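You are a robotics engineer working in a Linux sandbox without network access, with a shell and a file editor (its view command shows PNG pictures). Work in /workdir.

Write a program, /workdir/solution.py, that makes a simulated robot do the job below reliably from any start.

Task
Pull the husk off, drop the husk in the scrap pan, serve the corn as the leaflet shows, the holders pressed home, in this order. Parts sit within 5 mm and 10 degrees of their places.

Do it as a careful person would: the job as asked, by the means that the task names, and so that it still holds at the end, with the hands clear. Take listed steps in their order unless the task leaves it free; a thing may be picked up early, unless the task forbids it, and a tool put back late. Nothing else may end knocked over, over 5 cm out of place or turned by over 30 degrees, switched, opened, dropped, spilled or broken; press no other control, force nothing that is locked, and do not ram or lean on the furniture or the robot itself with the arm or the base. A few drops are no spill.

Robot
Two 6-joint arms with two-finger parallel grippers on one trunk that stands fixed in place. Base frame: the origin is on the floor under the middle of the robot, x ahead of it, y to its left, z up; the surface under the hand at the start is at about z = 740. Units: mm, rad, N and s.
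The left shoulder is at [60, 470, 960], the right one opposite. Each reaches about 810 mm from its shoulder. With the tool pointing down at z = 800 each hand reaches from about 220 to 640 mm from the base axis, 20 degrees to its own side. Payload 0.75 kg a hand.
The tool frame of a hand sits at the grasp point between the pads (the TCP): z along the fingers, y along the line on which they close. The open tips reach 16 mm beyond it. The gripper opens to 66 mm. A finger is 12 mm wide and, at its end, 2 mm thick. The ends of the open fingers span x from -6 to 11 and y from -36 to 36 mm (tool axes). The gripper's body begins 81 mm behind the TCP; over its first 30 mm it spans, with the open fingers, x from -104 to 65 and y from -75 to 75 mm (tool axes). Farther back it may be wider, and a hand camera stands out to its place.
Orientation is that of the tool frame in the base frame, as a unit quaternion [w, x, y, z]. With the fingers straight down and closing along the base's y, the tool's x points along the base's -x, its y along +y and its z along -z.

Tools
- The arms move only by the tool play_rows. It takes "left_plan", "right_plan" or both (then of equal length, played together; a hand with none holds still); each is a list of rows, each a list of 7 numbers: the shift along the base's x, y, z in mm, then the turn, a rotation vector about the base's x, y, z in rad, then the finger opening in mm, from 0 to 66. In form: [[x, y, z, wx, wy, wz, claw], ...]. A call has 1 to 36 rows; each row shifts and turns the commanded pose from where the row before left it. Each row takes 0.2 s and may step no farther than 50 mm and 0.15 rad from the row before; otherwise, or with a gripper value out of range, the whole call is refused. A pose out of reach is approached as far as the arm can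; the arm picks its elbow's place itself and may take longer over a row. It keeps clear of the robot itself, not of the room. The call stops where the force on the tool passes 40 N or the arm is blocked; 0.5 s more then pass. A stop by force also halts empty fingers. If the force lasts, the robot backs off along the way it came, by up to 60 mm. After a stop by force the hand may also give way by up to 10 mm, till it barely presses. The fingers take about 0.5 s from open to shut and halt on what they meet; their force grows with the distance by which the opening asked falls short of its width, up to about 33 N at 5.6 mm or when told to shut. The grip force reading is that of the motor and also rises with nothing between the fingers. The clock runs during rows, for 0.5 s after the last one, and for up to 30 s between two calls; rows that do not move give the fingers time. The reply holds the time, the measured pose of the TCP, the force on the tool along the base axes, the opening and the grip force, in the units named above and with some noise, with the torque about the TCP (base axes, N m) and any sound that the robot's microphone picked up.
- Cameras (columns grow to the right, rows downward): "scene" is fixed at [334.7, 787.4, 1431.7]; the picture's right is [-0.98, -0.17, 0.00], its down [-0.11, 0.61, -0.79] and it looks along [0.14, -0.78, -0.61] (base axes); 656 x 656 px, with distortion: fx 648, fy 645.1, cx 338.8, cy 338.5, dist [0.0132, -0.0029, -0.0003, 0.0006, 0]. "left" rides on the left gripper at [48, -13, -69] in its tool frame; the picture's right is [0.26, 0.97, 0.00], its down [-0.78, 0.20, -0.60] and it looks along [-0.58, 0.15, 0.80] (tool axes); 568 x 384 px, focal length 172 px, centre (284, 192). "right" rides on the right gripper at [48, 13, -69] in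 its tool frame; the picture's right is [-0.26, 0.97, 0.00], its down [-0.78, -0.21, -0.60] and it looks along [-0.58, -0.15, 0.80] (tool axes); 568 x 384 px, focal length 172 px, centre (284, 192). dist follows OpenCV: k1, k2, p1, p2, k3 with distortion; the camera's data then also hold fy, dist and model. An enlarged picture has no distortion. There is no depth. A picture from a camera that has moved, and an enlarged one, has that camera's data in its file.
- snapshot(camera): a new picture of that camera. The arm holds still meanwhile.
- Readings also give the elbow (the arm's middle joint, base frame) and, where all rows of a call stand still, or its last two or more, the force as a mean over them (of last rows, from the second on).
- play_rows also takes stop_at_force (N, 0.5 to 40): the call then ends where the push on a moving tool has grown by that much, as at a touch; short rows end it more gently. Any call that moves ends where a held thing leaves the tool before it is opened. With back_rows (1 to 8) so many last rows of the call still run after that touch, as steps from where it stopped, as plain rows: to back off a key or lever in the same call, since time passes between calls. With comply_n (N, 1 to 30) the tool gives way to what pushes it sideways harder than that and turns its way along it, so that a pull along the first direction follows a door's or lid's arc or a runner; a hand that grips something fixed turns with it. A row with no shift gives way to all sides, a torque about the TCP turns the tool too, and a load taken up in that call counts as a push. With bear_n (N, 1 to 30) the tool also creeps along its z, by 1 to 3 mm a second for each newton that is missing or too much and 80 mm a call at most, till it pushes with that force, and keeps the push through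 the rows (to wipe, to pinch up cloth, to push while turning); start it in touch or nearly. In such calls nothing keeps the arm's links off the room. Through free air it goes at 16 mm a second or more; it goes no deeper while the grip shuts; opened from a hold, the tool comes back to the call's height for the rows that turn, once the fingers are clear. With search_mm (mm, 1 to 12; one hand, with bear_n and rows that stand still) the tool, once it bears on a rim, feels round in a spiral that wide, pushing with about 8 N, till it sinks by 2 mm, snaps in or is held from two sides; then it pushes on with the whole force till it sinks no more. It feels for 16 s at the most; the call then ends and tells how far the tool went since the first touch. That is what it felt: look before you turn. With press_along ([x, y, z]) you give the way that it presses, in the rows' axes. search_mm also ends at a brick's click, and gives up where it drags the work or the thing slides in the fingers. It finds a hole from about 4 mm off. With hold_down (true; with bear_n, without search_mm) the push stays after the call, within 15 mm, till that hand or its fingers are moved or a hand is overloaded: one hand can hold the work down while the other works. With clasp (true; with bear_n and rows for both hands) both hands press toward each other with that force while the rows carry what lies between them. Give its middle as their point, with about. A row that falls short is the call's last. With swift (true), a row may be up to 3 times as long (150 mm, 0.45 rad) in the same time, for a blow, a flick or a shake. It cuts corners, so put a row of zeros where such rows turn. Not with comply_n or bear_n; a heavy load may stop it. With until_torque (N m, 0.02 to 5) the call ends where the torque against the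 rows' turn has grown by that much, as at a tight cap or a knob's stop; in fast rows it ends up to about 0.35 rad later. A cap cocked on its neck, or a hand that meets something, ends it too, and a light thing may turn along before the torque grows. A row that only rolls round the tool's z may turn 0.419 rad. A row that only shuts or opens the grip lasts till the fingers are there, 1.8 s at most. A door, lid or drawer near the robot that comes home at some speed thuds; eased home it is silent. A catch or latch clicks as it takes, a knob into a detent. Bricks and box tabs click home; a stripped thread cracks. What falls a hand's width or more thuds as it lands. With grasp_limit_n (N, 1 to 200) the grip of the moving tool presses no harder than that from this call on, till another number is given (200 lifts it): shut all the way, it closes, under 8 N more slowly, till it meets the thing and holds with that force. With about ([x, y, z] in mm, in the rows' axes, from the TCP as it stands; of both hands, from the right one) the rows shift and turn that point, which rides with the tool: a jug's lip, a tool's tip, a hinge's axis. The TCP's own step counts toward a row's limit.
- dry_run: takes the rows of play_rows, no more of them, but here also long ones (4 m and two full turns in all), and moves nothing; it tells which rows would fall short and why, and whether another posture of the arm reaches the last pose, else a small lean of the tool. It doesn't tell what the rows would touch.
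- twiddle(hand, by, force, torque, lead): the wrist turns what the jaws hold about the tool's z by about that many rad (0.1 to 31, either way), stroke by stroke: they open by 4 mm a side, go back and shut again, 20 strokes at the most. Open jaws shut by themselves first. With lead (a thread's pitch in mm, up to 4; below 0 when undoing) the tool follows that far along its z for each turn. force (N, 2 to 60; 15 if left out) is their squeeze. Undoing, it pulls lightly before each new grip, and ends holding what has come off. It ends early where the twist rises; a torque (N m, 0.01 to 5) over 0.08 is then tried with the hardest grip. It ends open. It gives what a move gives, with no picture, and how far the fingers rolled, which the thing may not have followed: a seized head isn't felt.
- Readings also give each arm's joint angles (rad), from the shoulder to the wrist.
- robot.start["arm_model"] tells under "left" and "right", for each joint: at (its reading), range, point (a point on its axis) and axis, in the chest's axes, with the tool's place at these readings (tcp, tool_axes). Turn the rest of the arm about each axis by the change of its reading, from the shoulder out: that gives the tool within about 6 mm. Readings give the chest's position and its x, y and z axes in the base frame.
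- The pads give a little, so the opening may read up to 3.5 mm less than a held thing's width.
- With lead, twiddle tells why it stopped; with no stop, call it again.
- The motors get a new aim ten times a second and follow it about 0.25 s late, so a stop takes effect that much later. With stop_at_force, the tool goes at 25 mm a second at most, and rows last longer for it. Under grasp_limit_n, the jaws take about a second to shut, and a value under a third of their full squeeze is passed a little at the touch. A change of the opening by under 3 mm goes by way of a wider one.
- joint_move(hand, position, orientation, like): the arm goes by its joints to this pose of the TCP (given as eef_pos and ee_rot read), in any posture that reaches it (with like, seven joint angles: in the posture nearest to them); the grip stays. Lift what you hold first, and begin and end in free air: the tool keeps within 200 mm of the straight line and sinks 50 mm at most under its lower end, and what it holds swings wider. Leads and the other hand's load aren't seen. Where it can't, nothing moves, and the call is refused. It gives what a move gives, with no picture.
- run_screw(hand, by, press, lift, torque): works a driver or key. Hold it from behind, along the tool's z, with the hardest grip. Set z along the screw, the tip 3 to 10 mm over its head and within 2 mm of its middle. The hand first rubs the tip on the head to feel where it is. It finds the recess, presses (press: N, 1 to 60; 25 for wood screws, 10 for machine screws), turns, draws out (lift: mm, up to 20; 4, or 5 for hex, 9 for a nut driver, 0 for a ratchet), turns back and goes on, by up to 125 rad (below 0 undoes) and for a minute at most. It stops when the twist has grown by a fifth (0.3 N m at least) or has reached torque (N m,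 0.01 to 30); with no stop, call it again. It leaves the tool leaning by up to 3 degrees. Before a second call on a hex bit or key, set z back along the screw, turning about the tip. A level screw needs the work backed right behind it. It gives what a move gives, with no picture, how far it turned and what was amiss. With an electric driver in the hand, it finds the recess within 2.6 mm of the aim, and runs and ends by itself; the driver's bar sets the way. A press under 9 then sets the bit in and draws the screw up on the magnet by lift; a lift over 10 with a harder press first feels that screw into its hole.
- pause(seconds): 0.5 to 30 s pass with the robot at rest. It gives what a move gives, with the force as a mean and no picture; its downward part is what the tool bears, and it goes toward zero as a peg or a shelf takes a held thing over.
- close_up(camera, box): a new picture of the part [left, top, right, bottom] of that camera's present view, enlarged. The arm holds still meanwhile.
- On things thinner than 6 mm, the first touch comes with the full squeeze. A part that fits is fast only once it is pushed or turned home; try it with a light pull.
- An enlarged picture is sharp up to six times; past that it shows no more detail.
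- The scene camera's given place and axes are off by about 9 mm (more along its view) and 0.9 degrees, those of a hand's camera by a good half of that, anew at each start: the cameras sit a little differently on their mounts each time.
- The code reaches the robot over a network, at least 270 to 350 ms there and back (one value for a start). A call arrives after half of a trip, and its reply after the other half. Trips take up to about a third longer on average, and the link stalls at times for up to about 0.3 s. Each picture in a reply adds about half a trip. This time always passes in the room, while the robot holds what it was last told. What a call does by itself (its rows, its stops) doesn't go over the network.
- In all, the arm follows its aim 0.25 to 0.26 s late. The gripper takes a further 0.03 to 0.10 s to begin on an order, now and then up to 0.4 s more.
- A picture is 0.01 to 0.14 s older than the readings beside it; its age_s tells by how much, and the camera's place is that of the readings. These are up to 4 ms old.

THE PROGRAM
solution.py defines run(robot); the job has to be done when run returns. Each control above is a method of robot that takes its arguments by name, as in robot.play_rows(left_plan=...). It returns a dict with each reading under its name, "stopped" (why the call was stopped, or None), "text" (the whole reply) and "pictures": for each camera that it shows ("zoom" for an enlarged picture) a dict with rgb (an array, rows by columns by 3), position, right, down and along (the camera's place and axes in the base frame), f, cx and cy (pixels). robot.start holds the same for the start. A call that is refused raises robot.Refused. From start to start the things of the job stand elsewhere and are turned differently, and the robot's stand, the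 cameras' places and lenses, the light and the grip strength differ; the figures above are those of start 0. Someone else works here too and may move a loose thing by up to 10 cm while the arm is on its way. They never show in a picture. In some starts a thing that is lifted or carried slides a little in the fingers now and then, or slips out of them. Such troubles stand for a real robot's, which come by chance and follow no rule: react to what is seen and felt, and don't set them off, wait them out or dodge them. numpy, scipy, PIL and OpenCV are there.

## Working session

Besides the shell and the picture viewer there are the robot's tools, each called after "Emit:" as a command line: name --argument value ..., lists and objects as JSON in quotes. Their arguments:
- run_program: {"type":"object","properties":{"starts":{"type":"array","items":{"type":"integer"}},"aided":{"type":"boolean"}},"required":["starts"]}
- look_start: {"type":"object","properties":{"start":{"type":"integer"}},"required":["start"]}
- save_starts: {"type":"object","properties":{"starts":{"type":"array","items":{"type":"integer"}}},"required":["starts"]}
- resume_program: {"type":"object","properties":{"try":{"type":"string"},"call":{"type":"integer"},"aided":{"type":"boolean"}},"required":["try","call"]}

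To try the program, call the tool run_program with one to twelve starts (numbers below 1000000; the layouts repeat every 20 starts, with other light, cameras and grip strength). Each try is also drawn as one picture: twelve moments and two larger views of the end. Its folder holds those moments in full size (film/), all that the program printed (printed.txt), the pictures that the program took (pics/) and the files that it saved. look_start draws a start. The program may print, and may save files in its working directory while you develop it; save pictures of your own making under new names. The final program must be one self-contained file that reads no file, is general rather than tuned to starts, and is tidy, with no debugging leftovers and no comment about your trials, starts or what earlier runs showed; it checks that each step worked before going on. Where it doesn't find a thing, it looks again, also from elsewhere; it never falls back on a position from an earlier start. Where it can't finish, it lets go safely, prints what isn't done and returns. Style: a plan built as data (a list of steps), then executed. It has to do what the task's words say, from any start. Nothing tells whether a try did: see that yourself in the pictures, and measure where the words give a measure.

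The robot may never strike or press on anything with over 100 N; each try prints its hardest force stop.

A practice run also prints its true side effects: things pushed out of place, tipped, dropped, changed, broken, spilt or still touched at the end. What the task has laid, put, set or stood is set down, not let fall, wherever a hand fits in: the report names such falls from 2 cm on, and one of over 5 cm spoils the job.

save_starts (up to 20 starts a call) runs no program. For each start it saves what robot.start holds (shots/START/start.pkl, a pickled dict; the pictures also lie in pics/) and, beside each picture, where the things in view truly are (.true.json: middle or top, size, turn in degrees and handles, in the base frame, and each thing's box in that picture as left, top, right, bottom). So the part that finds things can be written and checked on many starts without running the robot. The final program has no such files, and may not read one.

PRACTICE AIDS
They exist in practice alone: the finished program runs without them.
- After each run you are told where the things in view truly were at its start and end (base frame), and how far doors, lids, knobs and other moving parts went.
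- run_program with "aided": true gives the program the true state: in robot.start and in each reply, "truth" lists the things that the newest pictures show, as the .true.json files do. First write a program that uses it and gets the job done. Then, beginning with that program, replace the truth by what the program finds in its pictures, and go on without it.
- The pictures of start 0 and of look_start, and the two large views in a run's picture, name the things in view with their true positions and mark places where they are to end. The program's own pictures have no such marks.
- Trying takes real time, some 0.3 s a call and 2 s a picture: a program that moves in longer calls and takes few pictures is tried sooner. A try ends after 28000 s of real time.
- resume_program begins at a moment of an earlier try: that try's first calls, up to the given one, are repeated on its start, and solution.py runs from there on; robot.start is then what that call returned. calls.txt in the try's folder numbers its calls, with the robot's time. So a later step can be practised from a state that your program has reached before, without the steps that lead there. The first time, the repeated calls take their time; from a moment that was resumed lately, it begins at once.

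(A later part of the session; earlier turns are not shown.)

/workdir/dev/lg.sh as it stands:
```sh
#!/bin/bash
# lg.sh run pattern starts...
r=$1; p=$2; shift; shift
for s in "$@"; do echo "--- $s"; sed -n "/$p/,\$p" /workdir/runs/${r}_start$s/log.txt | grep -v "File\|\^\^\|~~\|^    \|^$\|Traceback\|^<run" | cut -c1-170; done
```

Emit:
run_program --starts '[40,41,42,47,51,58]' --aided true

```text
start 40: the program ran to its end; ended at 920 s after 490 calls; force stops 0; side effects: cob butter is still touched; picture: runs/026_start40/film.png
truly, at the start (base frame, mm): husk middle [330.0, 315.0, 778.0], turned -91.0 degrees; scrap pan inside top [529.0, -292.0, 744.0], turned 90.0 degrees; corn server middle [456.0, -31.0, 749.0], turned -87.0 degrees; trimmed cob middle [330.0, 248.0, 778.0], turned 91.0 degrees; trimmed cob middle [407.0, 257.0, 774.0], turned -95.0 degrees; trimmed cob middle [484.0, 257.0, 774.0], turned -95.0 degrees; trimmed cob middle [561.0, 257.0, 774.0], turned -96.0 degrees; butter crock middle [373.0, -386.0, 770.0], turned -94.0 degrees; corn holder middle [364.0, -182.0, 786.0], turned -94.0 degrees; corn holder middle [360.0, -228.0, 786.0], turned -94.0 degrees; corn holder middle [357.0, -274.0, 786.0], turned -94.0 degrees; corn holder middle [354.0, -319.0, 786.0], turned -94.0 degrees; corn holder middle [412.0, -185.0, 786.0], turned -94.0 degrees; corn holder middle [408.0, -231.0, 786.0], turned -94.0 degrees; corn holder middle [405.0, -277.0, 786.0], turned -94.0 degrees; corn holder middle [402.0, -323.0, 786.0], turned -94.0 degrees
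truly, at the end (base frame, mm): husk middle [527.0, -289.0, 771.0], turned 90.0 degrees; corn server middle [438.0, 3.0, 749.0], turned -88.0 degrees; trimmed cob middle [312.0, -1.0, 770.0], turned -126.0 degrees; trimmed cob middle [376.0, -1.0, 770.0], turned 2.0 degrees; trimmed cob middle [440.0, 3.0, 771.0], turned 3.0 degrees; trimmed cob middle [503.0, 6.0, 770.0], turned 2.0 degrees; butter crock middle [516.0, -25.0, 851.0], turned -116.0 degrees; corn holder middle [316.0, -86.0, 770.0], turned -178.0 degrees; corn holder middle [379.0, -86.0, 770.0], turned -178.0 degrees; corn holder middle [445.0, -82.0, 771.0], turned -177.0 degrees; corn holder middle [507.0, -79.0, 770.0], turned -178.0 degrees; corn holder middle [308.0, 84.0, 770.0], turned -170.0 degrees; corn holder middle [372.0, 84.0, 770.0], turned -176.0 degrees; corn holder middle [436.0, 88.0, 771.0], turned -177.0 degrees; corn holder middle [500.0, 91.0, 770.0], turned -179.0 degrees; cob board middle [445.0, 295.0, 748.0], turned -90.0 degrees
[450s #232] TROUBLE press the holders of cob the holder is not where it was
[895s #473] TROUBLE set the butter crock in  the right hand cannot follow a line to [566.   9. 848.]
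[902s #478] TROUBLE set the butter crock in  the right hand cannot follow a line to [567.   9. 845.]
[908s #483] TROUBLE set the butter crock in  the right hand cannot follow a line to [567.   9. 839.]
[915s #488] TROUBLE set the butter crock in  the right hand cannot follow a line to [567.   8. 841.]
[920s #490] GAVE UP

start 41: the program ran to its end; ended at 500 s after 259 calls; force stops 2, the hardest at 44 N; side effects: cob is still touched; picture: runs/026_start41/film.png
truly, at the start (base frame, mm): husk middle [336.0, 329.0, 778.0], turned -96.0 degrees; scrap pan inside top [527.0, -286.0, 744.0], turned 80.0 degrees; corn server middle [455.0, 10.0, 749.0], turned -94.0 degrees; trimmed cob middle [330.0, 262.0, 778.0], turned 86.0 degrees; trimmed cob middle [408.0, 265.0, 774.0], turned -100.0 degrees; trimmed cob middle [484.0, 258.0, 774.0], turned -100.0 degrees; trimmed cob middle [561.0, 252.0, 774.0], turned -100.0 degrees; butter crock middle [354.0, -389.0, 770.0], turned -93.0 degrees; corn holder middle [341.0, -185.0, 786.0], turned -93.0 degrees; corn holder middle [339.0, -231.0, 786.0], turned -93.0 degrees; corn holder middle [336.0, -277.0, 786.0], turned -93.0 degrees; corn holder middle [334.0, -323.0, 786.0], turned -93.0 degrees; corn holder middle [389.0, -188.0, 786.0], turned -93.0 degrees; corn holder middle [387.0, -234.0, 786.0], turned -93.0 degrees; corn holder middle [384.0, -279.0, 786.0], turned -93.0 degrees; corn holder middle [382.0, -325.0, 786.0], turned -93.0 degrees
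truly, at the end (base frame, mm): husk middle [525.0, -280.0, 771.0], turned -10.0 degrees; scrap pan inside top [527.0, -286.0, 744.0], turned 80.0 degrees; corn server middle [443.0, 23.0, 749.0], turned -93.0 degrees; trimmed cob middle [317.0, 30.0, 770.0], turned -4.0 degrees; trimmed cob middle [381.0, 17.0, 771.0], turned -3.0 degrees; trimmed cob middle [377.0, 21.0, 862.0], turned -180.0 degrees; trimmed cob middle [561.0, 252.0, 774.0], turned -30.0 degrees; butter crock middle [354.0, -389.0, 770.0], turned -93.0 degrees; corn holder middle [312.0, -55.0, 770.0], turned 176.0 degrees; corn holder middle [339.0, -231.0, 786.0], turned -93.0 degrees; corn holder middle [336.0, -277.0, 786.0], turned -93.0 degrees; corn holder middle [334.0, -323.0, 786.0], turned -93.0 degrees; corn holder middle [323.0, 115.0, 770.0], turned -3.0 degrees; corn holder middle [387.0, -234.0, 786.0], turned -93.0 degrees; corn holder middle [384.0, -279.0, 786.0], turned -93.0 degrees; corn holder middle [382.0, -325.0, 786.0], turned -93.0 degrees
[160s #71] TROUBLE drop the husk in the scr the husk is not seen in the pan
[395s #203] TROUBLE lay cob 2 in its groove the cob does not lie in the middle of its groove
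[440s #226] TROUBLE lay cob 2 in its groove the left hand cannot reach groove 2
[485s #250] TROUBLE lay cob 2 in its groove a move was cut short: stopped in row 2 (left hand): the force on the tool passed its limit at 40 N (the readings are from after the stop); the commanded pose is now the measured one
[496s #257] TROUBLE lay cob 2 in its groove a move was cut short: stopped in row 6 (left hand): the force on the tool passed its limit at 44 N (the readings are from after the stop); the commanded pose is now the measured one
[500s #259] GAVE UP

start 42: the program ran to its end; ended at 478 s after 242 calls; force stops 2, the hardest at 40 N; side effects: none; picture: runs/026_start42/film.png
truly, at the start (base frame, mm): husk middle [330.0, 315.0, 778.0], turned -91.0 degrees; scrap pan inside top [524.0, -285.0, 744.0], turned 92.0 degrees; corn server middle [433.0, 5.0, 749.0], turned -88.0 degrees; trimmed cob middle [330.0, 248.0, 778.0], turned 91.0 degrees; trimmed cob middle [407.0, 257.0, 774.0], turned -95.0 degrees; trimmed cob middle [484.0, 257.0, 774.0], turned -95.0 degrees; trimmed cob middle [561.0, 257.0, 774.0], turned -96.0 degrees; butter crock middle [368.0, -376.0, 770.0], turned -89.0 degrees; corn holder middle [340.0, -173.0, 786.0], turned -89.0 degrees; corn holder middle [341.0, -219.0, 786.0], turned -89.0 degrees; corn holder middle [342.0, -265.0, 786.0], turned -89.0 degrees; corn holder middle [343.0, -311.0, 786.0], turned -89.0 degrees; corn holder middle [388.0, -172.0, 786.0], turned -89.0 degrees; corn holder middle [389.0, -218.0, 786.0], turned -89.0 degrees; corn holder middle [390.0, -264.0, 786.0], turned -89.0 degrees; corn holder middle [391.0, -310.0, 786.0], turned -89.0 degrees
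truly, at the end (base frame, mm): husk middle [523.0, -278.0, 771.0], turned 93.0 degrees; scrap pan inside top [524.0, -285.0, 744.0], turned 92.0 degrees; corn server middle [433.0, 5.0, 749.0], turned -87.0 degrees; trimmed cob middle [307.0, -1.0, 770.0], turned 3.0 degrees; trimmed cob middle [374.0, -7.0, 770.0], turned -158.0 degrees; trimmed cob middle [392.0, 198.0, 775.0], turned -91.0 degrees; trimmed cob middle [561.0, 257.0, 774.0], turned -69.0 degrees; butter crock middle [368.0, -376.0, 770.0], turned -89.0 degrees; corn holder middle [312.0, -86.0, 770.0], turned -177.0 degrees; corn holder middle [341.0, -219.0, 786.0], turned -89.0 degrees; corn holder middle [342.0, -265.0, 786.0], turned -89.0 degrees; corn holder middle [343.0, -311.0, 786.0], turned -89.0 degrees; corn holder middle [303.0, 84.0, 770.0], turned 2.0 degrees; corn holder middle [389.0, -218.0, 786.0], turned -89.0 degrees; corn holder middle [390.0, -264.0, 786.0], turned -89.0 degrees; corn holder middle [391.0, -310.0, 786.0], turned -89.0 degrees
[372s #187] TROUBLE lay cob 2 in its groove the cob does not lie in the middle of its groove
[415s #206] TROUBLE lay cob 2 in its groove a move was cut short: stopped in row 3 (left hand): the force on the tool passed its limit at 40 N (the readings are from after the stop); the commanded pose is now the measured one
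[437s #221] TROUBLE lay cob 2 in its groove a move was cut short: stopped in row 3 (left hand): the force on the tool passed its limit at 40 N (the readings are from after the stop); the commanded pose is now the measured one
[475s #240] TROUBLE lay cob 2 in its groove the left hand cannot reach groove 2
[478s #242] GAVE UP

start 47: the program ran to its end; ended at 1077 s after 622 calls; force stops 0; side effects: cob butter is still touched; picture: runs/026_start47/film.png
truly, at the start (base frame, mm): husk middle [330.0, 315.0, 778.0], turned -91.0 degrees; scrap pan inside top [528.0, -280.0, 744.0], turned 89.0 degrees; corn server middle [451.0, 12.0, 749.0], turned -75.0 degrees; trimmed cob middle [330.0, 248.0, 778.0], turned 91.0 degrees; trimmed cob middle [407.0, 257.0, 774.0], turned -95.0 degrees; trimmed cob middle [484.0, 257.0, 774.0], turned -95.0 degrees; trimmed cob middle [561.0, 257.0, 774.0], turned -96.0 degrees; butter crock middle [353.0, -391.0, 770.0], turned -94.0 degrees; corn holder middle [344.0, -187.0, 786.0], turned -94.0 degrees; corn holder middle [341.0, -233.0, 786.0], turned -94.0 degrees; corn holder middle [337.0, -279.0, 786.0], turned -94.0 degrees; corn holder middle [334.0, -325.0, 786.0], turned -94.0 degrees; corn holder middle [392.0, -191.0, 786.0], turned -94.0 degrees; corn holder middle [389.0, -237.0, 786.0], turned -94.0 degrees; corn holder middle [385.0, -282.0, 786.0], turned -94.0 degrees; corn holder middle [382.0, -328.0, 786.0], turned -94.0 degrees
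truly, at the end (base frame, mm): husk middle [527.0, -275.0, 770.0], turned 89.0 degrees; scrap pan inside top [528.0, -280.0, 744.0], turned 89.0 degrees; corn server middle [451.0, 12.0, 749.0], turned -75.0 degrees; trimmed cob middle [329.0, -21.0, 770.0], turned 15.0 degrees; trimmed cob middle [391.0, -4.0, 770.0], turned 15.0 degrees; trimmed cob middle [453.0, 13.0, 770.0], turned -114.0 degrees; trimmed cob middle [515.0, 29.0, 770.0], turned -74.0 degrees; butter crock middle [562.0, 101.0, 870.0], turned -68.0 degrees; corn holder middle [308.0, 62.0, 770.0], turned 14.0 degrees; corn holder middle [370.0, 78.0, 770.0], turned 11.0 degrees; corn holder middle [431.0, 95.0, 770.0], turned -13.0 degrees; corn holder middle [493.0, 111.0, 770.0], turned 17.0 degrees; holder board middle [360.0, -294.0, 758.0], turned -95.0 degrees; serving leaflet middle [785.0, 5.0, 873.0], turned -100.0 degrees; cob board middle [445.0, 295.0, 748.0], turned -90.0 degrees; scrap pan middle [528.0, -280.0, 765.0], turned -91.0 degrees
[193s #93] TROUBLE lay cob 1 in its groove the cob does not lie in the middle of its groove
[413s #237] TROUBLE press the holders of cob the holders are not home, or the cob is not in the middle
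[431s #248] TROUBLE press the holders of cob the holder is not where it was
[606s #350] TROUBLE press the holders of cob the holders are not home, or the cob is not in the middle
[620s #358] TROUBLE press the holders of cob the holder is not where it was
[807s #464] TROUBLE press the holders of cob the holders are not home, or the cob is not in the middle
[820s #471] TROUBLE press the holders of cob the holder is not where it was
[1051s #605] TROUBLE set the butter crock in  the left hand cannot follow a line to [580.  48. 842.]
[1058s #610] TROUBLE set the butter crock in  the left hand cannot follow a line to [580.  49. 841.]
[1065s #615] TROUBLE set the butter crock in  the left hand cannot follow a line to [581.  49. 830.]
[1072s #620] TROUBLE set the butter crock in  the left hand cannot follow a line to [581.  49. 826.]
[1076s #622] GAVE UP

start 51: the program ran to its end; ended at 832 s after 452 calls; force stops 0; side effects: cob butter is still touched; picture: runs/026_start51/film.png
truly, at the start (base frame, mm): husk middle [340.0, 366.0, 778.0], turned -100.0 degrees; scrap pan inside top [530.0, -290.0, 744.0], turned 90.0 degrees; corn server middle [448.0, -32.0, 749.0], turned -88.0 degrees; trimmed cob middle [329.0, 300.0, 778.0], turned 82.0 degrees; trimmed cob middle [406.0, 297.0, 774.0], turned -105.0 degrees; trimmed cob middle [482.0, 284.0, 774.0], turned -105.0 degrees; trimmed cob middle [559.0, 272.0, 774.0], turned -105.0 degrees; butter crock middle [374.0, -389.0, 770.0], turned -87.0 degrees; corn holder middle [341.0, -187.0, 786.0], turned -87.0 degrees; corn holder middle [343.0, -233.0, 786.0], turned -87.0 degrees; corn holder middle [345.0, -279.0, 786.0], turned -87.0 degrees; corn holder middle [347.0, -325.0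, 786.0], turned -87.0 degrees; corn holder middle [389.0, -185.0, 786.0], turned -87.0 degrees; corn holder middle [391.0, -231.0, 786.0], turned -87.0 degrees; corn holder middle [393.0, -277.0, 786.0], turned -87.0 degrees; corn holder middle [395.0, -323.0, 786.0], turned -87.0 degrees
truly, at the end (base frame, mm): husk middle [525.0, -281.0, 771.0], turned 95.0 degrees; corn server middle [431.0, 2.0, 749.0], turned -90.0 degrees; trimmed cob middle [305.0, 3.0, 770.0], turned -124.0 degrees; trimmed cob middle [369.0, 1.0, 771.0], turned 0.0 degrees; trimmed cob middle [433.0, 2.0, 770.0], turned 1.0 degrees; trimmed cob middle [498.0, 3.0, 770.0], turned 2.0 degrees; butter crock middle [517.0, -17.0, 871.0], turned -68.0 degrees; corn holder middle [307.0, -82.0, 770.0], turned -179.0 degrees; corn holder middle [369.0, -84.0, 770.0], turned 180.0 degrees; corn holder middle [434.0, -83.0, 770.0], turned -180.0 degrees; corn holder middle [500.0, -82.0, 770.0], turned -178.0 degrees; corn holder middle [304.0, 88.0, 770.0], turned -175.0 degrees; corn holder middle [370.0, 87.0, 770.0], turned -179.0 degrees; corn holder middle [432.0, 87.0, 770.0], turned -176.0 degrees; corn holder middle [495.0, 88.0, 771.0], turned 3.0 degrees; cob board middle [450.0, 328.0, 748.0], turned -99.0 degrees
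[809s #435] TROUBLE set the butter crock in  the right hand cannot follow a line to [557.  -3. 845.]
[816s #440] TROUBLE set the butter crock in  the right hand cannot follow a line to [558.  -4. 837.]
[822s #445] TROUBLE set the butter crock in  the right hand cannot follow a line to [558.  -4. 833.]
[828s #450] TROUBLE set the butter crock in  the right hand cannot follow a line to [558.  -5. 840.]
[832s #452] GAVE UP

start 58: the program ran to its end; ended at 889 s after 475 calls; force stops 0; side effects: cob holder7 is still touched; picture: runs/026_start58/film.png
truly, at the start (base frame, mm): husk middle [330.0, 315.0, 778.0], turned -91.0 degrees; scrap pan inside top [514.0, -273.0, 744.0], turned 91.0 degrees; corn server middle [454.0, -13.0, 749.0], turned -93.0 degrees; trimmed cob middle [330.0, 248.0, 778.0], turned 91.0 degrees; trimmed cob middle [407.0, 257.0, 774.0], turned -95.0 degrees; trimmed cob middle [484.0, 257.0, 774.0], turned -95.0 degrees; trimmed cob middle [561.0, 257.0, 774.0], turned -96.0 degrees; butter crock middle [360.0, -371.0, 770.0], turned -91.0 degrees; corn holder middle [340.0, -167.0, 786.0], turned -91.0 degrees; corn holder middle [339.0, -213.0, 786.0], turned -91.0 degrees; corn holder middle [338.0, -259.0, 786.0], turned -91.0 degrees; corn holder middle [337.0, -305.0, 786.0], turned -91.0 degrees; corn holder middle [388.0, -169.0, 786.0], turned -91.0 degrees; corn holder middle [387.0, -215.0, 786.0], turned -91.0 degrees; corn holder middle [386.0, -260.0, 786.0], turned -91.0 degrees; corn holder middle [385.0, -306.0, 786.0], turned -91.0 degrees
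truly, at the end (base frame, mm): husk middle [510.0, -267.0, 771.0], turned 88.0 degrees; corn server middle [453.0, 25.0, 749.0], turned -94.0 degrees; trimmed cob middle [328.0, 34.0, 770.0], turned -132.0 degrees; trimmed cob middle [391.0, 29.0, 770.0], turned 175.0 degrees; trimmed cob middle [455.0, 23.0, 770.0], turned -5.0 degrees; trimmed cob middle [521.0, 17.0, 771.0], turned 176.0 degrees; butter crock middle [361.0, -371.0, 770.0], turned -91.0 degrees; corn holder middle [336.0, 119.0, 770.0], turned -8.0 degrees; corn holder middle [320.0, -50.0, 770.0], turned 175.0 degrees; corn holder middle [385.0, -56.0, 770.0], turned 175.0 degrees; corn holder middle [448.0, -62.0, 770.0], turned 176.0 degrees; corn holder middle [414.0, 135.0, 750.0], turned 83.0 degrees; corn holder middle [398.0, 114.0, 770.0], turned -179.0 degrees; corn holder middle [462.0, 108.0, 770.0], turned -5.0 degrees; corn holder middle [372.0, 119.0, 877.0], turned -90.0 degrees; cob board middle [446.0, 295.0, 748.0], turned -90.0 degrees
[280s #132] TROUBLE press the holders of cob the holder slipped out of the left hand
[457s #227] TROUBLE lay cob 2 in its groove the left hand cannot reach groove 2
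[636s #338] TROUBLE press the holders of cob the holders are not home, or the cob is not in the middle
[642s #341] TROUBLE press the holders of cob the holder is not where it was
[883s #471] TROUBLE press the holders of cob what is needed next is out of reach
[884s #472] TROUBLE press the holders of cob what is needed next is out of reach
[886s #473] TROUBLE press the holders of cob what is needed next is out of reach
[887s #474] TROUBLE press the holders of cob what is needed next is out of reach
[888s #475] GAVE UP
```

```bash
cd /workdir; dev/lg.sh 026 "lay cob 2" 41 42 | grep -v "=====" | cut -c1-150; dev/lg.sh 026 "lay cob 2" 58 | head -14;  dev/lg.sh 026 "lay cob 1" 47 | head -22; grep -h "pan" runs/026_start41/log.txt | grep "^\[" | head
```

```text
--- 41
[357s #181] see cob v044 [(0.9)] [ 0.8 -0.8  0. ]
[366s #186] shut left cob 43.6 [-0.2  0.2 -1. ]
[374s #188] server v045 0.76 140 [ 0.2  0.8  1.2 -0.1  0.1 -0.2]
[374s #188] held cob v045 0.8 [-1.2 -1.   0.5] 60.0
[387s #196] hover [-0.9  0.2 -0.8]
[392s #199] set down [ 2.7 -2.6  2. ] [-1.4 -0.2  0.9]
[395s #202] server v046 0.73 178 [-1.3  0.9  0.8  0.   0.   0.1]
[395s #203] see cob v047 [(0.9)] [-0.6 -3.6  0.1]
[395s #203] cob off [-0.8 -0.5] -4.264878012561191
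[395s #203] TROUBLE lay cob 2 in its groove the cob does not lie in the middle of its groove
[407s #207] see cob v048 [(0.9)] [-0.6 -0.4  0.1]
[416s #212] shut left cob 43.6 [-1.3  0.9 -1.6]
[416s #212] aside [374. 220. 774.] [-1.  0.  0.]
[432s #221] hover [-0.3  1.6 -1.1]
[437s #224] set down [ 1.4 -1.   3.9] [-4.7  4.7 11.8]
[440s #226] TROUBLE lay cob 2 in its groove the left hand cannot reach groove 2
[445s #230] see cob v049 [(0.83)] [ -0.6 -10.6   0. ]
[456s #236] shut left cob 44.0 [-0.5  1.1 -1. ]
[467s #239] server v050 0.71 131 [-0.1 -0.6  0.5 -0.  -0.1 -0.1]
[467s #239] held cob v050 0.71 [-3.8 -1.6  5.6] 59.0
[481s #247] hover [11.8 -7.5 34.6]
[484s #250] STOPPED play_rows stopped in row 2 (left hand): the force on the tool passed its limit at 40 N (the readings are from after the stop); the
[485s #250] TROUBLE lay cob 2 in its groove a move was cut short: stopped in row 2 (left hand): the force on the tool passed its limit at 40 N (the re
[493s #256] server v051 0.83 123 [ 0.4 -0.1  0.9  0.   0.1  0.1]
[493s #256] held cob v051 0.54 [ 0.2 -0.3 -1.2] 59.0
[493s #257] STOPPED play_rows stopped in row 6 (left hand): the force on the tool passed its limit at 44 N (the readings are from after the stop); the
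[496s #257] TROUBLE lay cob 2 in its groove a move was cut short: stopped in row 6 (left hand): the force on the tool passed its limit at 44 N (the re
[500s #259] GAVE UP
--- 42
[332s #164] see cob v041 [(0.92)] [-1.4 -0.3 -0. ]
[343s #170] shut left cob 43.7 [-0.4  1.  -0.9]
[351s #172] server v042 0.81 107 [-0.8  1.7  0.8 -0.   0.1 -0. ]
[351s #172] held cob v042 0.87 [-1.2 -0.8  0.6] 60.0
[364s #180] hover [-1.4  0.5 -1.9]
[368s #183] set down [ 2.3 -2.5  0.4] [-4.1  4.2  0. ]
[372s #186] server v043 0.73 153 [-0.3 -0.2  0.2 -0.  -0.1 -0.1]
[372s #187] see cob v044 [(0.92)] [ 0.4 -5.5  0.1]
[372s #187] cob off [ 0.3 -0.9] -5.444400358116866
[372s #187] TROUBLE lay cob 2 in its groove the cob does not lie in the middle of its groove
[384s #191] see cob v045 [(0.92)] [-1.5 -0.4 -0.1]
[390s #194] shut left cob 43.7 [ 0.  -0.5  0.4]
[398s #196] server v046 0.75 115 [-0.2 -0.2 -0.  -0.   0.  -0. ]
[398s #196] held cob v046 0.76 [-1.  -0.7  0.3] 60.0
[412s #204] hover [ 6.5 -8.3 32. ]
[413s #206] STOPPED play_rows stopped in row 3 (left hand): the force on the tool passed its limit at 40 N (the readings are from after the stop); the
[415s #206] TROUBLE lay cob 2 in its groove a move was cut short: stopped in row 3 (left hand): the force on the tool passed its limit at 40 N (the re
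[422s #212] server v047 0.74 118 [ 0.4 -0.1 -0.2 -0.   0.1  0. ]
[422s #212] held cob v047 0.75 [-0.6  0.1 -0.6] 59.0
[436s #220] hover [ 5.4 -7.3 31. ]
[436s #221] STOPPED play_rows stopped in row 3 (left hand): the force on the tool passed its limit at 40 N (the readings are from after the stop); the
[437s #221] TROUBLE lay cob 2 in its groove a move was cut short: stopped in row 3 (left hand): the force on the tool passed its limit at 40 N (the re
[441s #223] aside [386. 208. 774.] [-1.  0.  0.]
[467s #235] hover [ 0.3  1.1 -1.4]
[472s #238] set down [ 1.6 -1.2  0.8] [-3.5  2.1  2.6]
[475s #240] TROUBLE lay cob 2 in its groove the left hand cannot reach groove 2
[478s #242] GAVE UP
--- 58
[419s #205] ===== lay cob 2 in its groove
[425s #207] see cob v047 [(0.91)] [ 1.2 -0.6 -0. ]
[436s #213] shut left cob 43.7 [-1.7  0.8 -1.7]
[436s #213] aside [374. 268. 774.] [0. 1. 0.]
[449s #222] hover [-1.2  0.2 -1.5]
[454s #225] set down [ 0.5 -1.4  2.8] [-5.4  3.5 12.9]
[457s #227] TROUBLE lay cob 2 in its groove the left hand cannot reach groove 2
[460s #229] ===== lay cob 2 in its groove
[462s #231] see cob v048 [(0.89)] [-5.6  1.1 -0. ]
[473s #237] shut left cob 43.7 [ 2.7 -0.1  3.6]
[476s #239] server v049 0.82 91 [ 0.2  1.2  0.4 -0.   0.1 -0. ]
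[476s #239] held cob v049 0.69 [ 0.2 -1.5 -1.2] 61.0
[489s #247] hover [-0.3 -0.  -0.7]
--- 47
[159s #72] ===== lay cob 1 in its groove
[164s #74] see cob v021 [(0.94)] [1.6 0.4 0.1]
[169s #76] shut left cob 43.7 [-0.6  0.4  0.7]
[172s #78] server v022 0.74 65 [ 2.8 -0.1  1.2 -0.   0.   0. ]
[172s #78] held cob v022 0.9 [-1.4 -1.2 -0.1] 60.0
[185s #86] hover [-1.5 -0.3 -1.7]
[189s #89] set down [ 2.5 -3.7  2.6] [-4.2  4.5  1.7]
[193s #92] server v023 0.66 149 [-1.4  0.5  1.4 -0.   0.2 -0.1]
[193s #93] see cob v024 [(0.9)] [ 0.5 -6.4  0.1]
[193s #93] cob off [ 2.2 -1.1] -7.0721637794064165
[193s #93] TROUBLE lay cob 1 in its groove the cob does not lie in the middle of its groove
[196s #94] ===== lay cob 1 in its groove
[198s #96] see cob v025 [(0.83)] [-0.9  1.3 -0. ]
[206s #100] shut left cob 43.7 [ 0.6 -1.7  0.6]
[207s #102] server v026 0.62 77 [ 0.2 -0.3  1.2 -0.  -0.1 -0. ]
[207s #102] held cob v026 0.85 [-0.4 -1.   0.2] 49.0
[220s #110] hover [-0.9 -0.6 -0.5]
[224s #113] set down [ 0.8 -1.5  0.3] [-2.4  1.3  1.6]
[228s #116] server v027 0.64 135 [-2.1  0.9  1.3 -0.   0.2  0. ]
[228s #117] see cob v028 [(0.9)] [ 0.8 -2.9  0. ]
[228s #117] cob off [-1.  -1.2] -3.875007652139111
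[78s #30] ===== find the pan and the holders
[122s #53] ===== drop the husk in the scrap pan
[126s #55] pan v018 [0. 0. 0.] 0.0
[148s #65] pan again [4.5 4.5 0. ]
[160s #71] pan v021 [0. 0. 0.] 0.08
[160s #71] TROUBLE drop the husk in the scr the husk is not seen in the pan
[162s #72] ===== drop the husk in the scrap pan
[164s #74] pan v022 [0. 0. 0.] 0.14
```

```bash
cd /workdir && dev/lg.sh 026 "press the holders of cob 1" 58 | grep -v "push\|likeness" | head -42 | cut -c1-150; dev/lg.sh 026 "press the holders of cob 2" 58 | grep -v "likeness\|push None" | sed -n '12,52p'| cut -c1-130;  grep -B6 -A3 "TROUBLE press" runs/026_start40/log.txt | grep "^\[" | cut -c1-150; grep -h "see holder" runs/026_start40/log.txt | cut -c1-90
```

```text
--- 58
[235s #115] ===== press the holders of cob 1 home
[242s #118] see holder v028 [(0.51), (0.5), (0.54)] [-0.3 -0.3 -0. ]
[248s #121] shut right holder 14.9 [-0.4 -0.1 -1.2]
[260s #125] see holder v029 [(0.68)] [ 1.  -0.   0.3]
[273s #130] shut left holder 16.0 [ 0.5 -1.1 -0.2]
[280s #132] TROUBLE press the holders of cob the holder slipped out of the left hand
[283s #134] ===== press the holders of cob 1 home
[294s #137] search holder v030 [(0.46), (0.53), (0.01), (0.61), (0.25), (0.2), (0.29), (0.17), (0.03)]
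[294s #138] confirm holder 0.65 [423.1 131.7 750. ] [-1.   0.1 -0. ]
[298s #140] see holder v032 [(0.51), (0.51), (0.62)] [ 0.1 -1.1 -0. ]
[310s #147] shut right holder 14.9 [-0.3 -1.  -0.9]
[325s #152] see holder v033 [(0.63)] [ 0.8 -0.2  0.9]
[333s #154] shut left holder 16.8 [ 0.2 -1.1  0.5]
[344s #158] see holder v034 [(0.55), (0.55), (0.26)] [ 1.9 -0.6 -0. ]
[356s #163] shut right holder 14.7 [ 0.6  0.7 -0.5]
[366s #166] held holder v035 0.82 [ 1.4 -1.3 -3.4] 74.0
[366s #166] wrist [ 0.  0. 57.] [18.8 -1.3  9.9]
[374s #169] held holder v036 0.73 [ 1.3  0.8 -3. ] 70.0
[374s #169] wrist [ 0.  0. 57.] [23.1  0.8 11.5]
[376s #171] held holder v037 0.78 [-0.1  0.1  0. ] 74.0
[376s #171] hole left v037 [-1.2 -1.6  0. ]
[376s #172] held holder v038 0.74 [-0.   0.2  0. ] 70.0
[376s #172] hole right v038 [-0.2  0.8  0. ]
[394s #186] depth [('left', (5.3)), ('right', (5.4))]
[400s #191] TEXT heard: snap
[402s #192] TEXT heard: snap
[419s #202] server v043 0.83 326 [-0.9 -1.  -0.5 -0.1  0.2 -0. ]
[419s #203] see cob v044 [(0.73)] [ 0.1 -0.3 -0. ]
[419s #203] cob off [ 0.9 -1.1] -0.2860036600860454
[419s #204] collar v045 0.5 [-1.1  0.  75.4]
[419s #205] collar v046 0.53 [  0.7   0.1 -75. ]
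[419s #205] ===== lay cob 2 in its groove
[425s #207] see cob v047 [(0.91)] [ 1.2 -0.6 -0. ]
[436s #213] shut left cob 43.7 [-1.7  0.8 -1.7]
[436s #213] aside [374. 268. 774.] [0. 1. 0.]
[449s #222] hover [-1.2  0.2 -1.5]
[454s #225] set down [ 0.5 -1.4  2.8] [-5.4  3.5 12.9]
[457s #227] TROUBLE lay cob 2 in its groove the left hand cannot reach groove 2
[460s #229] ===== lay cob 2 in its groove
[462s #231] see cob v048 [(0.89)] [-5.6  1.1 -0. ]
[473s #237] shut left cob 43.7 [ 2.7 -0.1  3.6]
[570s #286] wrist [ 0.  0. 57.] [22.9  0.7 12.7]
[572s #288] held holder v057 0.56 [ 2.5 -0.8 -4.1] 75.0
[572s #288] hole left v057 [-1.7 -1.   0. ]
[572s #289] held holder v058 0.78 [-0.   0.1  0. ] 68.0
[572s #289] hole right v058 [-0.1  0.5  0. ]
[582s #296] push 0 20.0:21.8[-0.2  0.4]F3.2 20.0:19.7[ 0.3 -0. ]F-2.8
[584s #297] push 1 18.0:19.8[0.1 0.8]F5.2 18.0:17.7[0.2 0.8]F-4.4
[586s #298] push 2 15.0:19.4[0.3 0.7]F9.9 15.0:15.0[0.4 0.3]F-4.5
[586s #300] depth [('left', (1.4)), ('right', (6.0))]
[588s #301] push 3 12.5:18.8[1.2 0.6]F12.1 15.0:15.0[0.6 0.2]F-6.0
[588s #303] depth [('left', (1.2)), ('right', (6.8))]
[591s #304] push 4 18.0:19.1[1.3 0.9]F0.5 12.0:14.3[1.2 0.1]F-7.5
[592s #305] push 4 20.0:20.8[0.1 1.2]F-0.5 10.0:12.2[1.7 0.4]F-8.7
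[594s #306] push 0 20.0:22.3[0.4 1.2]F-2.3 10.0:11.0[-0.1  0.9]F-3.7
[595s #308] held holder v065 0.52 [-2.9  0.8  4.5] 70.0
[595s #308] hole left v065 [ 0.4 -0.1  0. ]
[609s #317] push 0 22.3:24.1[0.4 0.9]F3.5
[610s #318] push 1 20.3:22.4[0.7 1.8]F5.7
[612s #319] push 2 17.3:18.5[0.2 1.5]F6.0
[612s #320] depth [('left', (4.1))]
[614s #321] push 2 10.8:15.8[2.4 2. ]F6.0 8.6:10.8[0.2 0.3]F-5.9
[615s #322] push 6 8.6:8.2[-2.   3.4]F8.2 7.4:8.2[-0.9  1.2]F-8.6
[617s #323] push 7 7.0:8.0[-0.9  2.2]F10.8 3.0:6.5[0.7 0.4]F-10.5
[618s #324] push 9 5.0:7.3[1.9 2.4]F11.6 -1.0:5.4[2.5 0.1]F-13.0
[618s #325] TEXT heard: snap, snap
[620s #325] push 14 4.0:4.1[-1.1  3.1]F15.5 -4.0:-1.9[-0.6  3.6]F-17.0
[621s #326] push 7 3.9:3.8[-0.7  3.2]F6.2 -3.9:-1.8[-0.9  0.9]F-5.3
[623s #327] push 0 3.9:3.5[-0.8  2.6]F3.2 -3.9:-1.4[-0.9  0.4]F-2.5
[624s #328] push 0 4.1:4.7[-0.1  1.8]F2.6 -4.1:-2.2[-0.3 -0.1]F-4.2
[636s #335] server v068 0.79 232 [-0.9 -1.  -0.8  0.   0.   0.1]
[636s #336] see cob v069 [(0.84)] [-1.3  0.4  0.1]
[636s #336] cob off [0.7 2. ] 0.32716781369180126
[636s #337] collar v070 0.44 [ 2.2 -0.  85.5]
[636s #338] collar v071 0.53 [  0.7   0.1 -75.2]
[636s #338] TROUBLE press the holders of cob the holders are not home, or the cob is not in the middle
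[640s #339] ===== press the holders of cob 2 home
[642s #341] see holder v072 [(0.15)] []
[642s #341] TROUBLE press the holders of cob the holder is not where it was
[645s #343] ===== press the holders of cob 2 home
[647s #345] server v073 0.79 230 [ 0.4 -0.  -0.9  0.   0.1 -0. ]
[647s #346] see cob v074 [(0.81)] [-0.1  0.2  0.1]
[450s #232] TROUBLE press the holders of cob the holder is not where it was
[452s #233] ===== press the holders of cob 2 home
[455s #235] search holder v050 [(0.53), (0.39), (0.54), (0.56), (0.44), (0.25), (0.53), (0.21), (0.04), (0.2), (0.58), (0.46), (0.47), (0.41), (0.21),
[455s #236] confirm holder 0.3 [317.1 -88.7 776. ] [0. 0. 1.]
[245s #120] see holder v028 [(0.51), (0.47), (0.46)] [ 0.8  0.8 -0. ]
[267s #130] see holder v029 [(0.63)] [ 1.7 -0.2  1. ]
[283s #140] see holder v030 [(0.55), (0.55), (0.51)] [ 0.8  0.9 -0. ]
[410s #211] see holder v047 [(0.45), (0.45), (0.41)] [-0.3 -0.7 -0. ]
[434s #222] see holder v048 [(0.55)] [ 0.7 -0.2  0.7]
[450s #232] see holder v049 [(0.42), (0.42), (0.53)] []
[461s #241] see holder v055 [(0.53), (0.49), (0.48)] [ 0.8  0.9 -0. ]
[570s #307] see holder v072 [(0.49), (0.49), (0.42)] [-0.1 -2.5 -0. ]
[591s #315] see holder v073 [(0.47)] [-0.7 -0.4  1. ]
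[603s #322] see holder v074 [(0.45), (0.44), (0.45)] [ 1.4 -2.8 -0. ]
[728s #393] see holder v091 [(0.51), (0.51), (0.0)] [ 0.5 -3.2 -0. ]
[756s #405] see holder v092 [(0.58)] [ 0.4 -0.6  1.4]
[767s #411] see holder v093 [(0.44), (0.4), (0.05)] [ 0.9 -2.6 -0. ]
```

```bash
cd /workdir && dev/lg.sh 026 "press the holders of cob 1" 47 | grep -v "likeness\|push None\|held holder\|wrist" | sed -n '7,62p'| cut -c1-130; grep -h "collar\|cob off" runs/026_start*/log.txt | awk '{$1="";$2="";printf "%s;", $0} /cob off/{printf "\n"}' | cut -c1-170
```

```text
[278s #141] see holder v031 [(0.64)] [-0.2 -2.6 -0.1]
[290s #146] shut right holder 15.0 [ 1.   0.5 -0.2]
[311s #154] hole left v034 [-0.5 -2.   0. ]
[311s #155] hole right v035 [0. 0. 0.]
[325s #165] push 0 20.0:20.9[-0.  -0.1]F3.4 20.0:20.4[-0.6  0.6]F-3.8
[326s #166] push 1 18.0:18.8[0.3 0.7]F4.0 18.0:18.8[0.8 0.8]F-4.0
[328s #167] push 2 15.0:16.4[0.8 1.2]F7.9 15.0:18.0[0.6 0.6]F-7.2
[328s #169] depth [('left', (0.9)), ('right', (6.3))]
[330s #170] push 4 18.0:16.5[1.4 2.4]F-3.0 12.0:12.4[-0.9  1. ]F-4.8
[332s #171] push 4 20.0:18.4[1.2 2.4]F-1.7 10.0:10.1[-0.1  2.1]F-7.1
[333s #172] push 0 20.0:19.7[0.8 2.6]F-4.4 10.0:9.5[1.3 2. ]F0.6
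[335s #174] hole left v040 [-2.3  4.3  0. ]
[347s #183] push 0 24.5:25.7[0.4 1.5]F5.4
[349s #184] push 1 22.5:25.3[0.1 1.2]F7.1
[350s #185] push 2 19.5:21.3[0.4 1.3]F4.7
[350s #186] depth [('left', (-0.4))]
[352s #188] hole left v043 [ 1.3 -2.3  0. ]
[361s #194] push 0 20.0:22.0[ 0.2 -2.1]F6.5
[362s #195] push 1 18.0:21.3[ 0.7 -1.9]F6.3
[364s #196] push 2 15.0:17.9[ 0.6 -2.2]F8.0
[364s #197] depth [('left', (-1.4))]
[366s #199] hole left v046 [ 0.1 -3.4  0. ]
[374s #205] push 0 16.3:18.1[-0.3 -0.2]F5.3
[376s #206] push 1 14.3:17.5[-0.2 -0.9]F9.4
[377s #207] push 2 11.3:17.3[ 0.4 -1. ]F11.2
[377s #208] depth [('left', (-0.6))]
[379s #210] hole left v049 [ 1.6 -2.3  0. ]
[388s #216] push 0 16.2:16.3[-0.4  3.7]F4.5
[389s #217] push 1 14.2:13.9[0.5 3.6]F3.9
[390s #218] push 2 11.2:11.2[0.  3.4]F5.1
[390s #219] depth [('left', (6.8))]
[392s #220] push 2 8.5:10.2[-0.3  3. ]F7.4 11.9:12.1[-1.3  0.5]F3.6
[394s #221] push 3 8.3:9.0[-0.3  2.9]F8.6 7.7:11.4[0.1 1.7]F-6.3
[395s #222] push 6 7.9:9.0[0.3 3. ]F7.8 2.1:6.2[0.3 2.1]F-9.5
[397s #223] push 9 6.1:8.0[0.9 3.8]F13.7 -2.1:5.5[1.7 1.9]F-12.4
[397s #224] TEXT heard: snap, snap
[398s #224] push 14 5.4:4.6[0.9 6.6]F17.4 -5.4:-2.1[-0.5  2.9]F-17.5
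[400s #225] push 7 5.7:5.1[-0.3  4.3]F4.8 -5.7:-2.8[-0.9  1.1]F-8.5
[401s #226] push 0 5.6:6.5[-1.5  2.3]F-0.5 -5.6:-4.0[-1.9  0.1]F-3.3
[402s #227] push 0 4.9:6.5[-1.7  2.9]F3.3 -4.9:-4.0[-2.2  0.4]F2.7
[413s #234] server v052 0.71 210 [-0.6 -0.8 -0.  -0.   0.1 -0.1]
[413s #235] see cob v053 [(0.82)] [-1.3  0.4  0. ]
[413s #235] cob off [1.2 1.1] 0.6754232340651285
[413s #236] collar v054 0.54 [ 1.2  0.  75.4]
[413s #237] collar v055 0.53 [  0.8   0.  -88.7]
[413s #237] TROUBLE press the holders of cob the holders are not home, or the cob is not in the middle
[417s #238] ===== press the holders of cob 1 home
[419s #240] see holder v056 [(0.56)] [-1.   0.8  0. ]
[429s #246] shut left holder 14.6 [-0.4  0.4 -1.1]
[431s #248] see holder v057 [(0.34)] []
[431s #248] TROUBLE press the holders of cob the holder is not where it was
[440s #253] ===== press the holders of cob 1 home
[444s #256] server v058 0.72 206 [ 0.4 -0.1  0.3 -0.   0.1 -0.2]
[444s #257] see cob v059 [(0.82)] [-0.  -0.4  0.1]
[444s #257] cob off [1.  1.6] 0.26385331945571266
[444s #258] collar v060 0.53 [ 1.4  0.  75.2]
  cob off [-0.8 1.3] -0.30934854112608434;
  cob off [0.1 1.5] 1.2429323787454365;
  collar v041 0.53 [ 1.3 0. 75.9];  collar v042 0.53 [ 0.1 0.1 -74.2];  cob off [0.4 0.2] -0.3991726476669015;
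  cob off [1.4 1.7] -0.34372699431277454;
  collar v066 0.53 [ 1.3 0. 73.5];  collar v067 0.53 [ 1.1 0.1 -76.6];  cob off [-1.2 0.9] 0.07745046100188802;
  cob off [-0.4 2.1] 0.7447225964339808;
  collar v085 0.53 [ 1.6 0. 74.9];  collar v086 0.52 [ -1. 0.1 -75.8];  cob off [1.1 1.7] -2.301063782644654;
  cob off [2.5 4.1] 0.3405751563939603;
  collar v104 0.53 [ 3.1 0. 75.4];  collar v105 0.53 [ 1.9 0.1 -74.7];  cob off [ 2.2 -0.4] -3.4713115713691565;
  cob off [ 1.5 -0.2] -0.10355718537804393;
  collar v042 0.53 [-0.8 -0. 75.9];  collar v043 0.52 [ 1.4 0.1 -75.3];  cob off [-0.8 -0.5] -4.264878012561191;
  cob off [-0.9 0.6] -1.9653290428955046;
  cob off [-0.3 0.9] 0.3749508506622945;
  collar v039 0.53 [ 1.1 0. 74.2];  collar v040 0.53 [ -0.9 0.1 -75.6];  cob off [ 0.3 -0.9] -5.444400358116866;
  cob off [ 2.2 -1.1] -7.0721637794064165;
  cob off [-1. -1.2] -3.875007652139111;
  cob off [1.2 1.1] 0.6754232340651285;
  collar v054 0.54 [ 1.2 0. 75.4];  collar v055 0.53 [ 0.8 0. -88.7];  cob off [1. 1.6] 0.26385331945571266;
  collar v060 0.53 [ 1.4 0. 75.2];  collar v061 0.56 [ 1. 0.1 -76.3];  cob off [-0.9 -0.2] -1.707073646219662;
  cob off [1.6 1.4] -0.21621412318734912;
  collar v079 0.53 [ 1.4 0. 75.7];  collar v080 0.5 [ 0.8 0. -88.3];  cob off [1.8 0.9] 1.816084625226658;
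  collar v085 0.53 [ 0.4 0. 75.2];  collar v086 0.53 [ 1.1 0.1 -75.9];  cob off [-1.8 2.8] -1.7745113113664814;
  cob off [1.3 1.8] 0.40824567863408134;
  collar v104 0.53 [ 1.3 0. 76.1];  collar v105 0.54 [ 0.9 0. -86.2];  cob off [1.1 2.2] 0.869347646800513;
  collar v110 0.53 [ 1.7 0. 75.6];  collar v111 0.53 [ 0.8 0.1 -74.8];  cob off [-0.2 -0.4] -3.177033032022166;
  cob off [2. 1.4] 1.3657442676796734;
  collar v129 0.54 [ 1.7 0. 75.4];  collar v130 0.5 [ 1.6 0. -74.9];  cob off [-0.2 0.9] -1.9124319969100938;
  cob off [-1. 1.4] 0.6210132001635102;
  collar v041 0.53 [ 1.3 0. 75.9];  collar v042 0.53 [ -1.5 0. -74.5];  cob off [ 2.3 -0.8] -2.7289677118726132;
  cob off [0.9 1. ] -0.3904765123638825;
  collar v060 0.53 [-0.4 0. 74.6];  collar v061 0.53 [ 0.5 0.1 -76.1];  cob off [-0.1 -0.2] -0.9198478049772945;
  cob off [0.6 2.1] 0.2369761726348969;
  collar v079 0.53 [ 1.7 0. 74.7];  collar v080 0.53 [ 0.2 0. -75.8];  cob off [-0.6 1. ] -0.5166123507723199;
  cob off [-0.7 3.4] 0.81292613468095;
  collar v098 0.53 [ 3. 0. 75.4];  collar v099 0.53 [ -1.5 0.1 -74.8];  cob off [ 1.1 -1. ] -3.6343264140690863;
  cob off [ 0.9 -1.1] -0.2860036600860454;
  collar v045 0.5 [-1.1 0. 75.4];  collar v046 0.53 [ 0.7 0.1 -75. ];  cob off [1.2 0.8] -2.8199373281643787;
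  cob off [0.7 2. ] 0.32716781369180126;
  collar v070 0.44 [ 2.2 -0. 85.5];  collar v071 0.53 [ 0.7 0.1 -75.2];  cob off [0.8 2.3] 0.5555691954888289;
  collar v075 0.44 [ 0.7 0. 75.3];  collar v076 0.53 [ 0.6 0.1 -75.3];  cob off [-0.8 -0.3] -3.565945626927899;
  cob off [1.2 2.5] -1.4870306607038728;
  collar v094 0.53 [ 0.7 0. 73.3];  collar v095 0.53 [ 1. 0.1 -77.1];  cob off [0.1 0.5] -2.4493455439002645;
```

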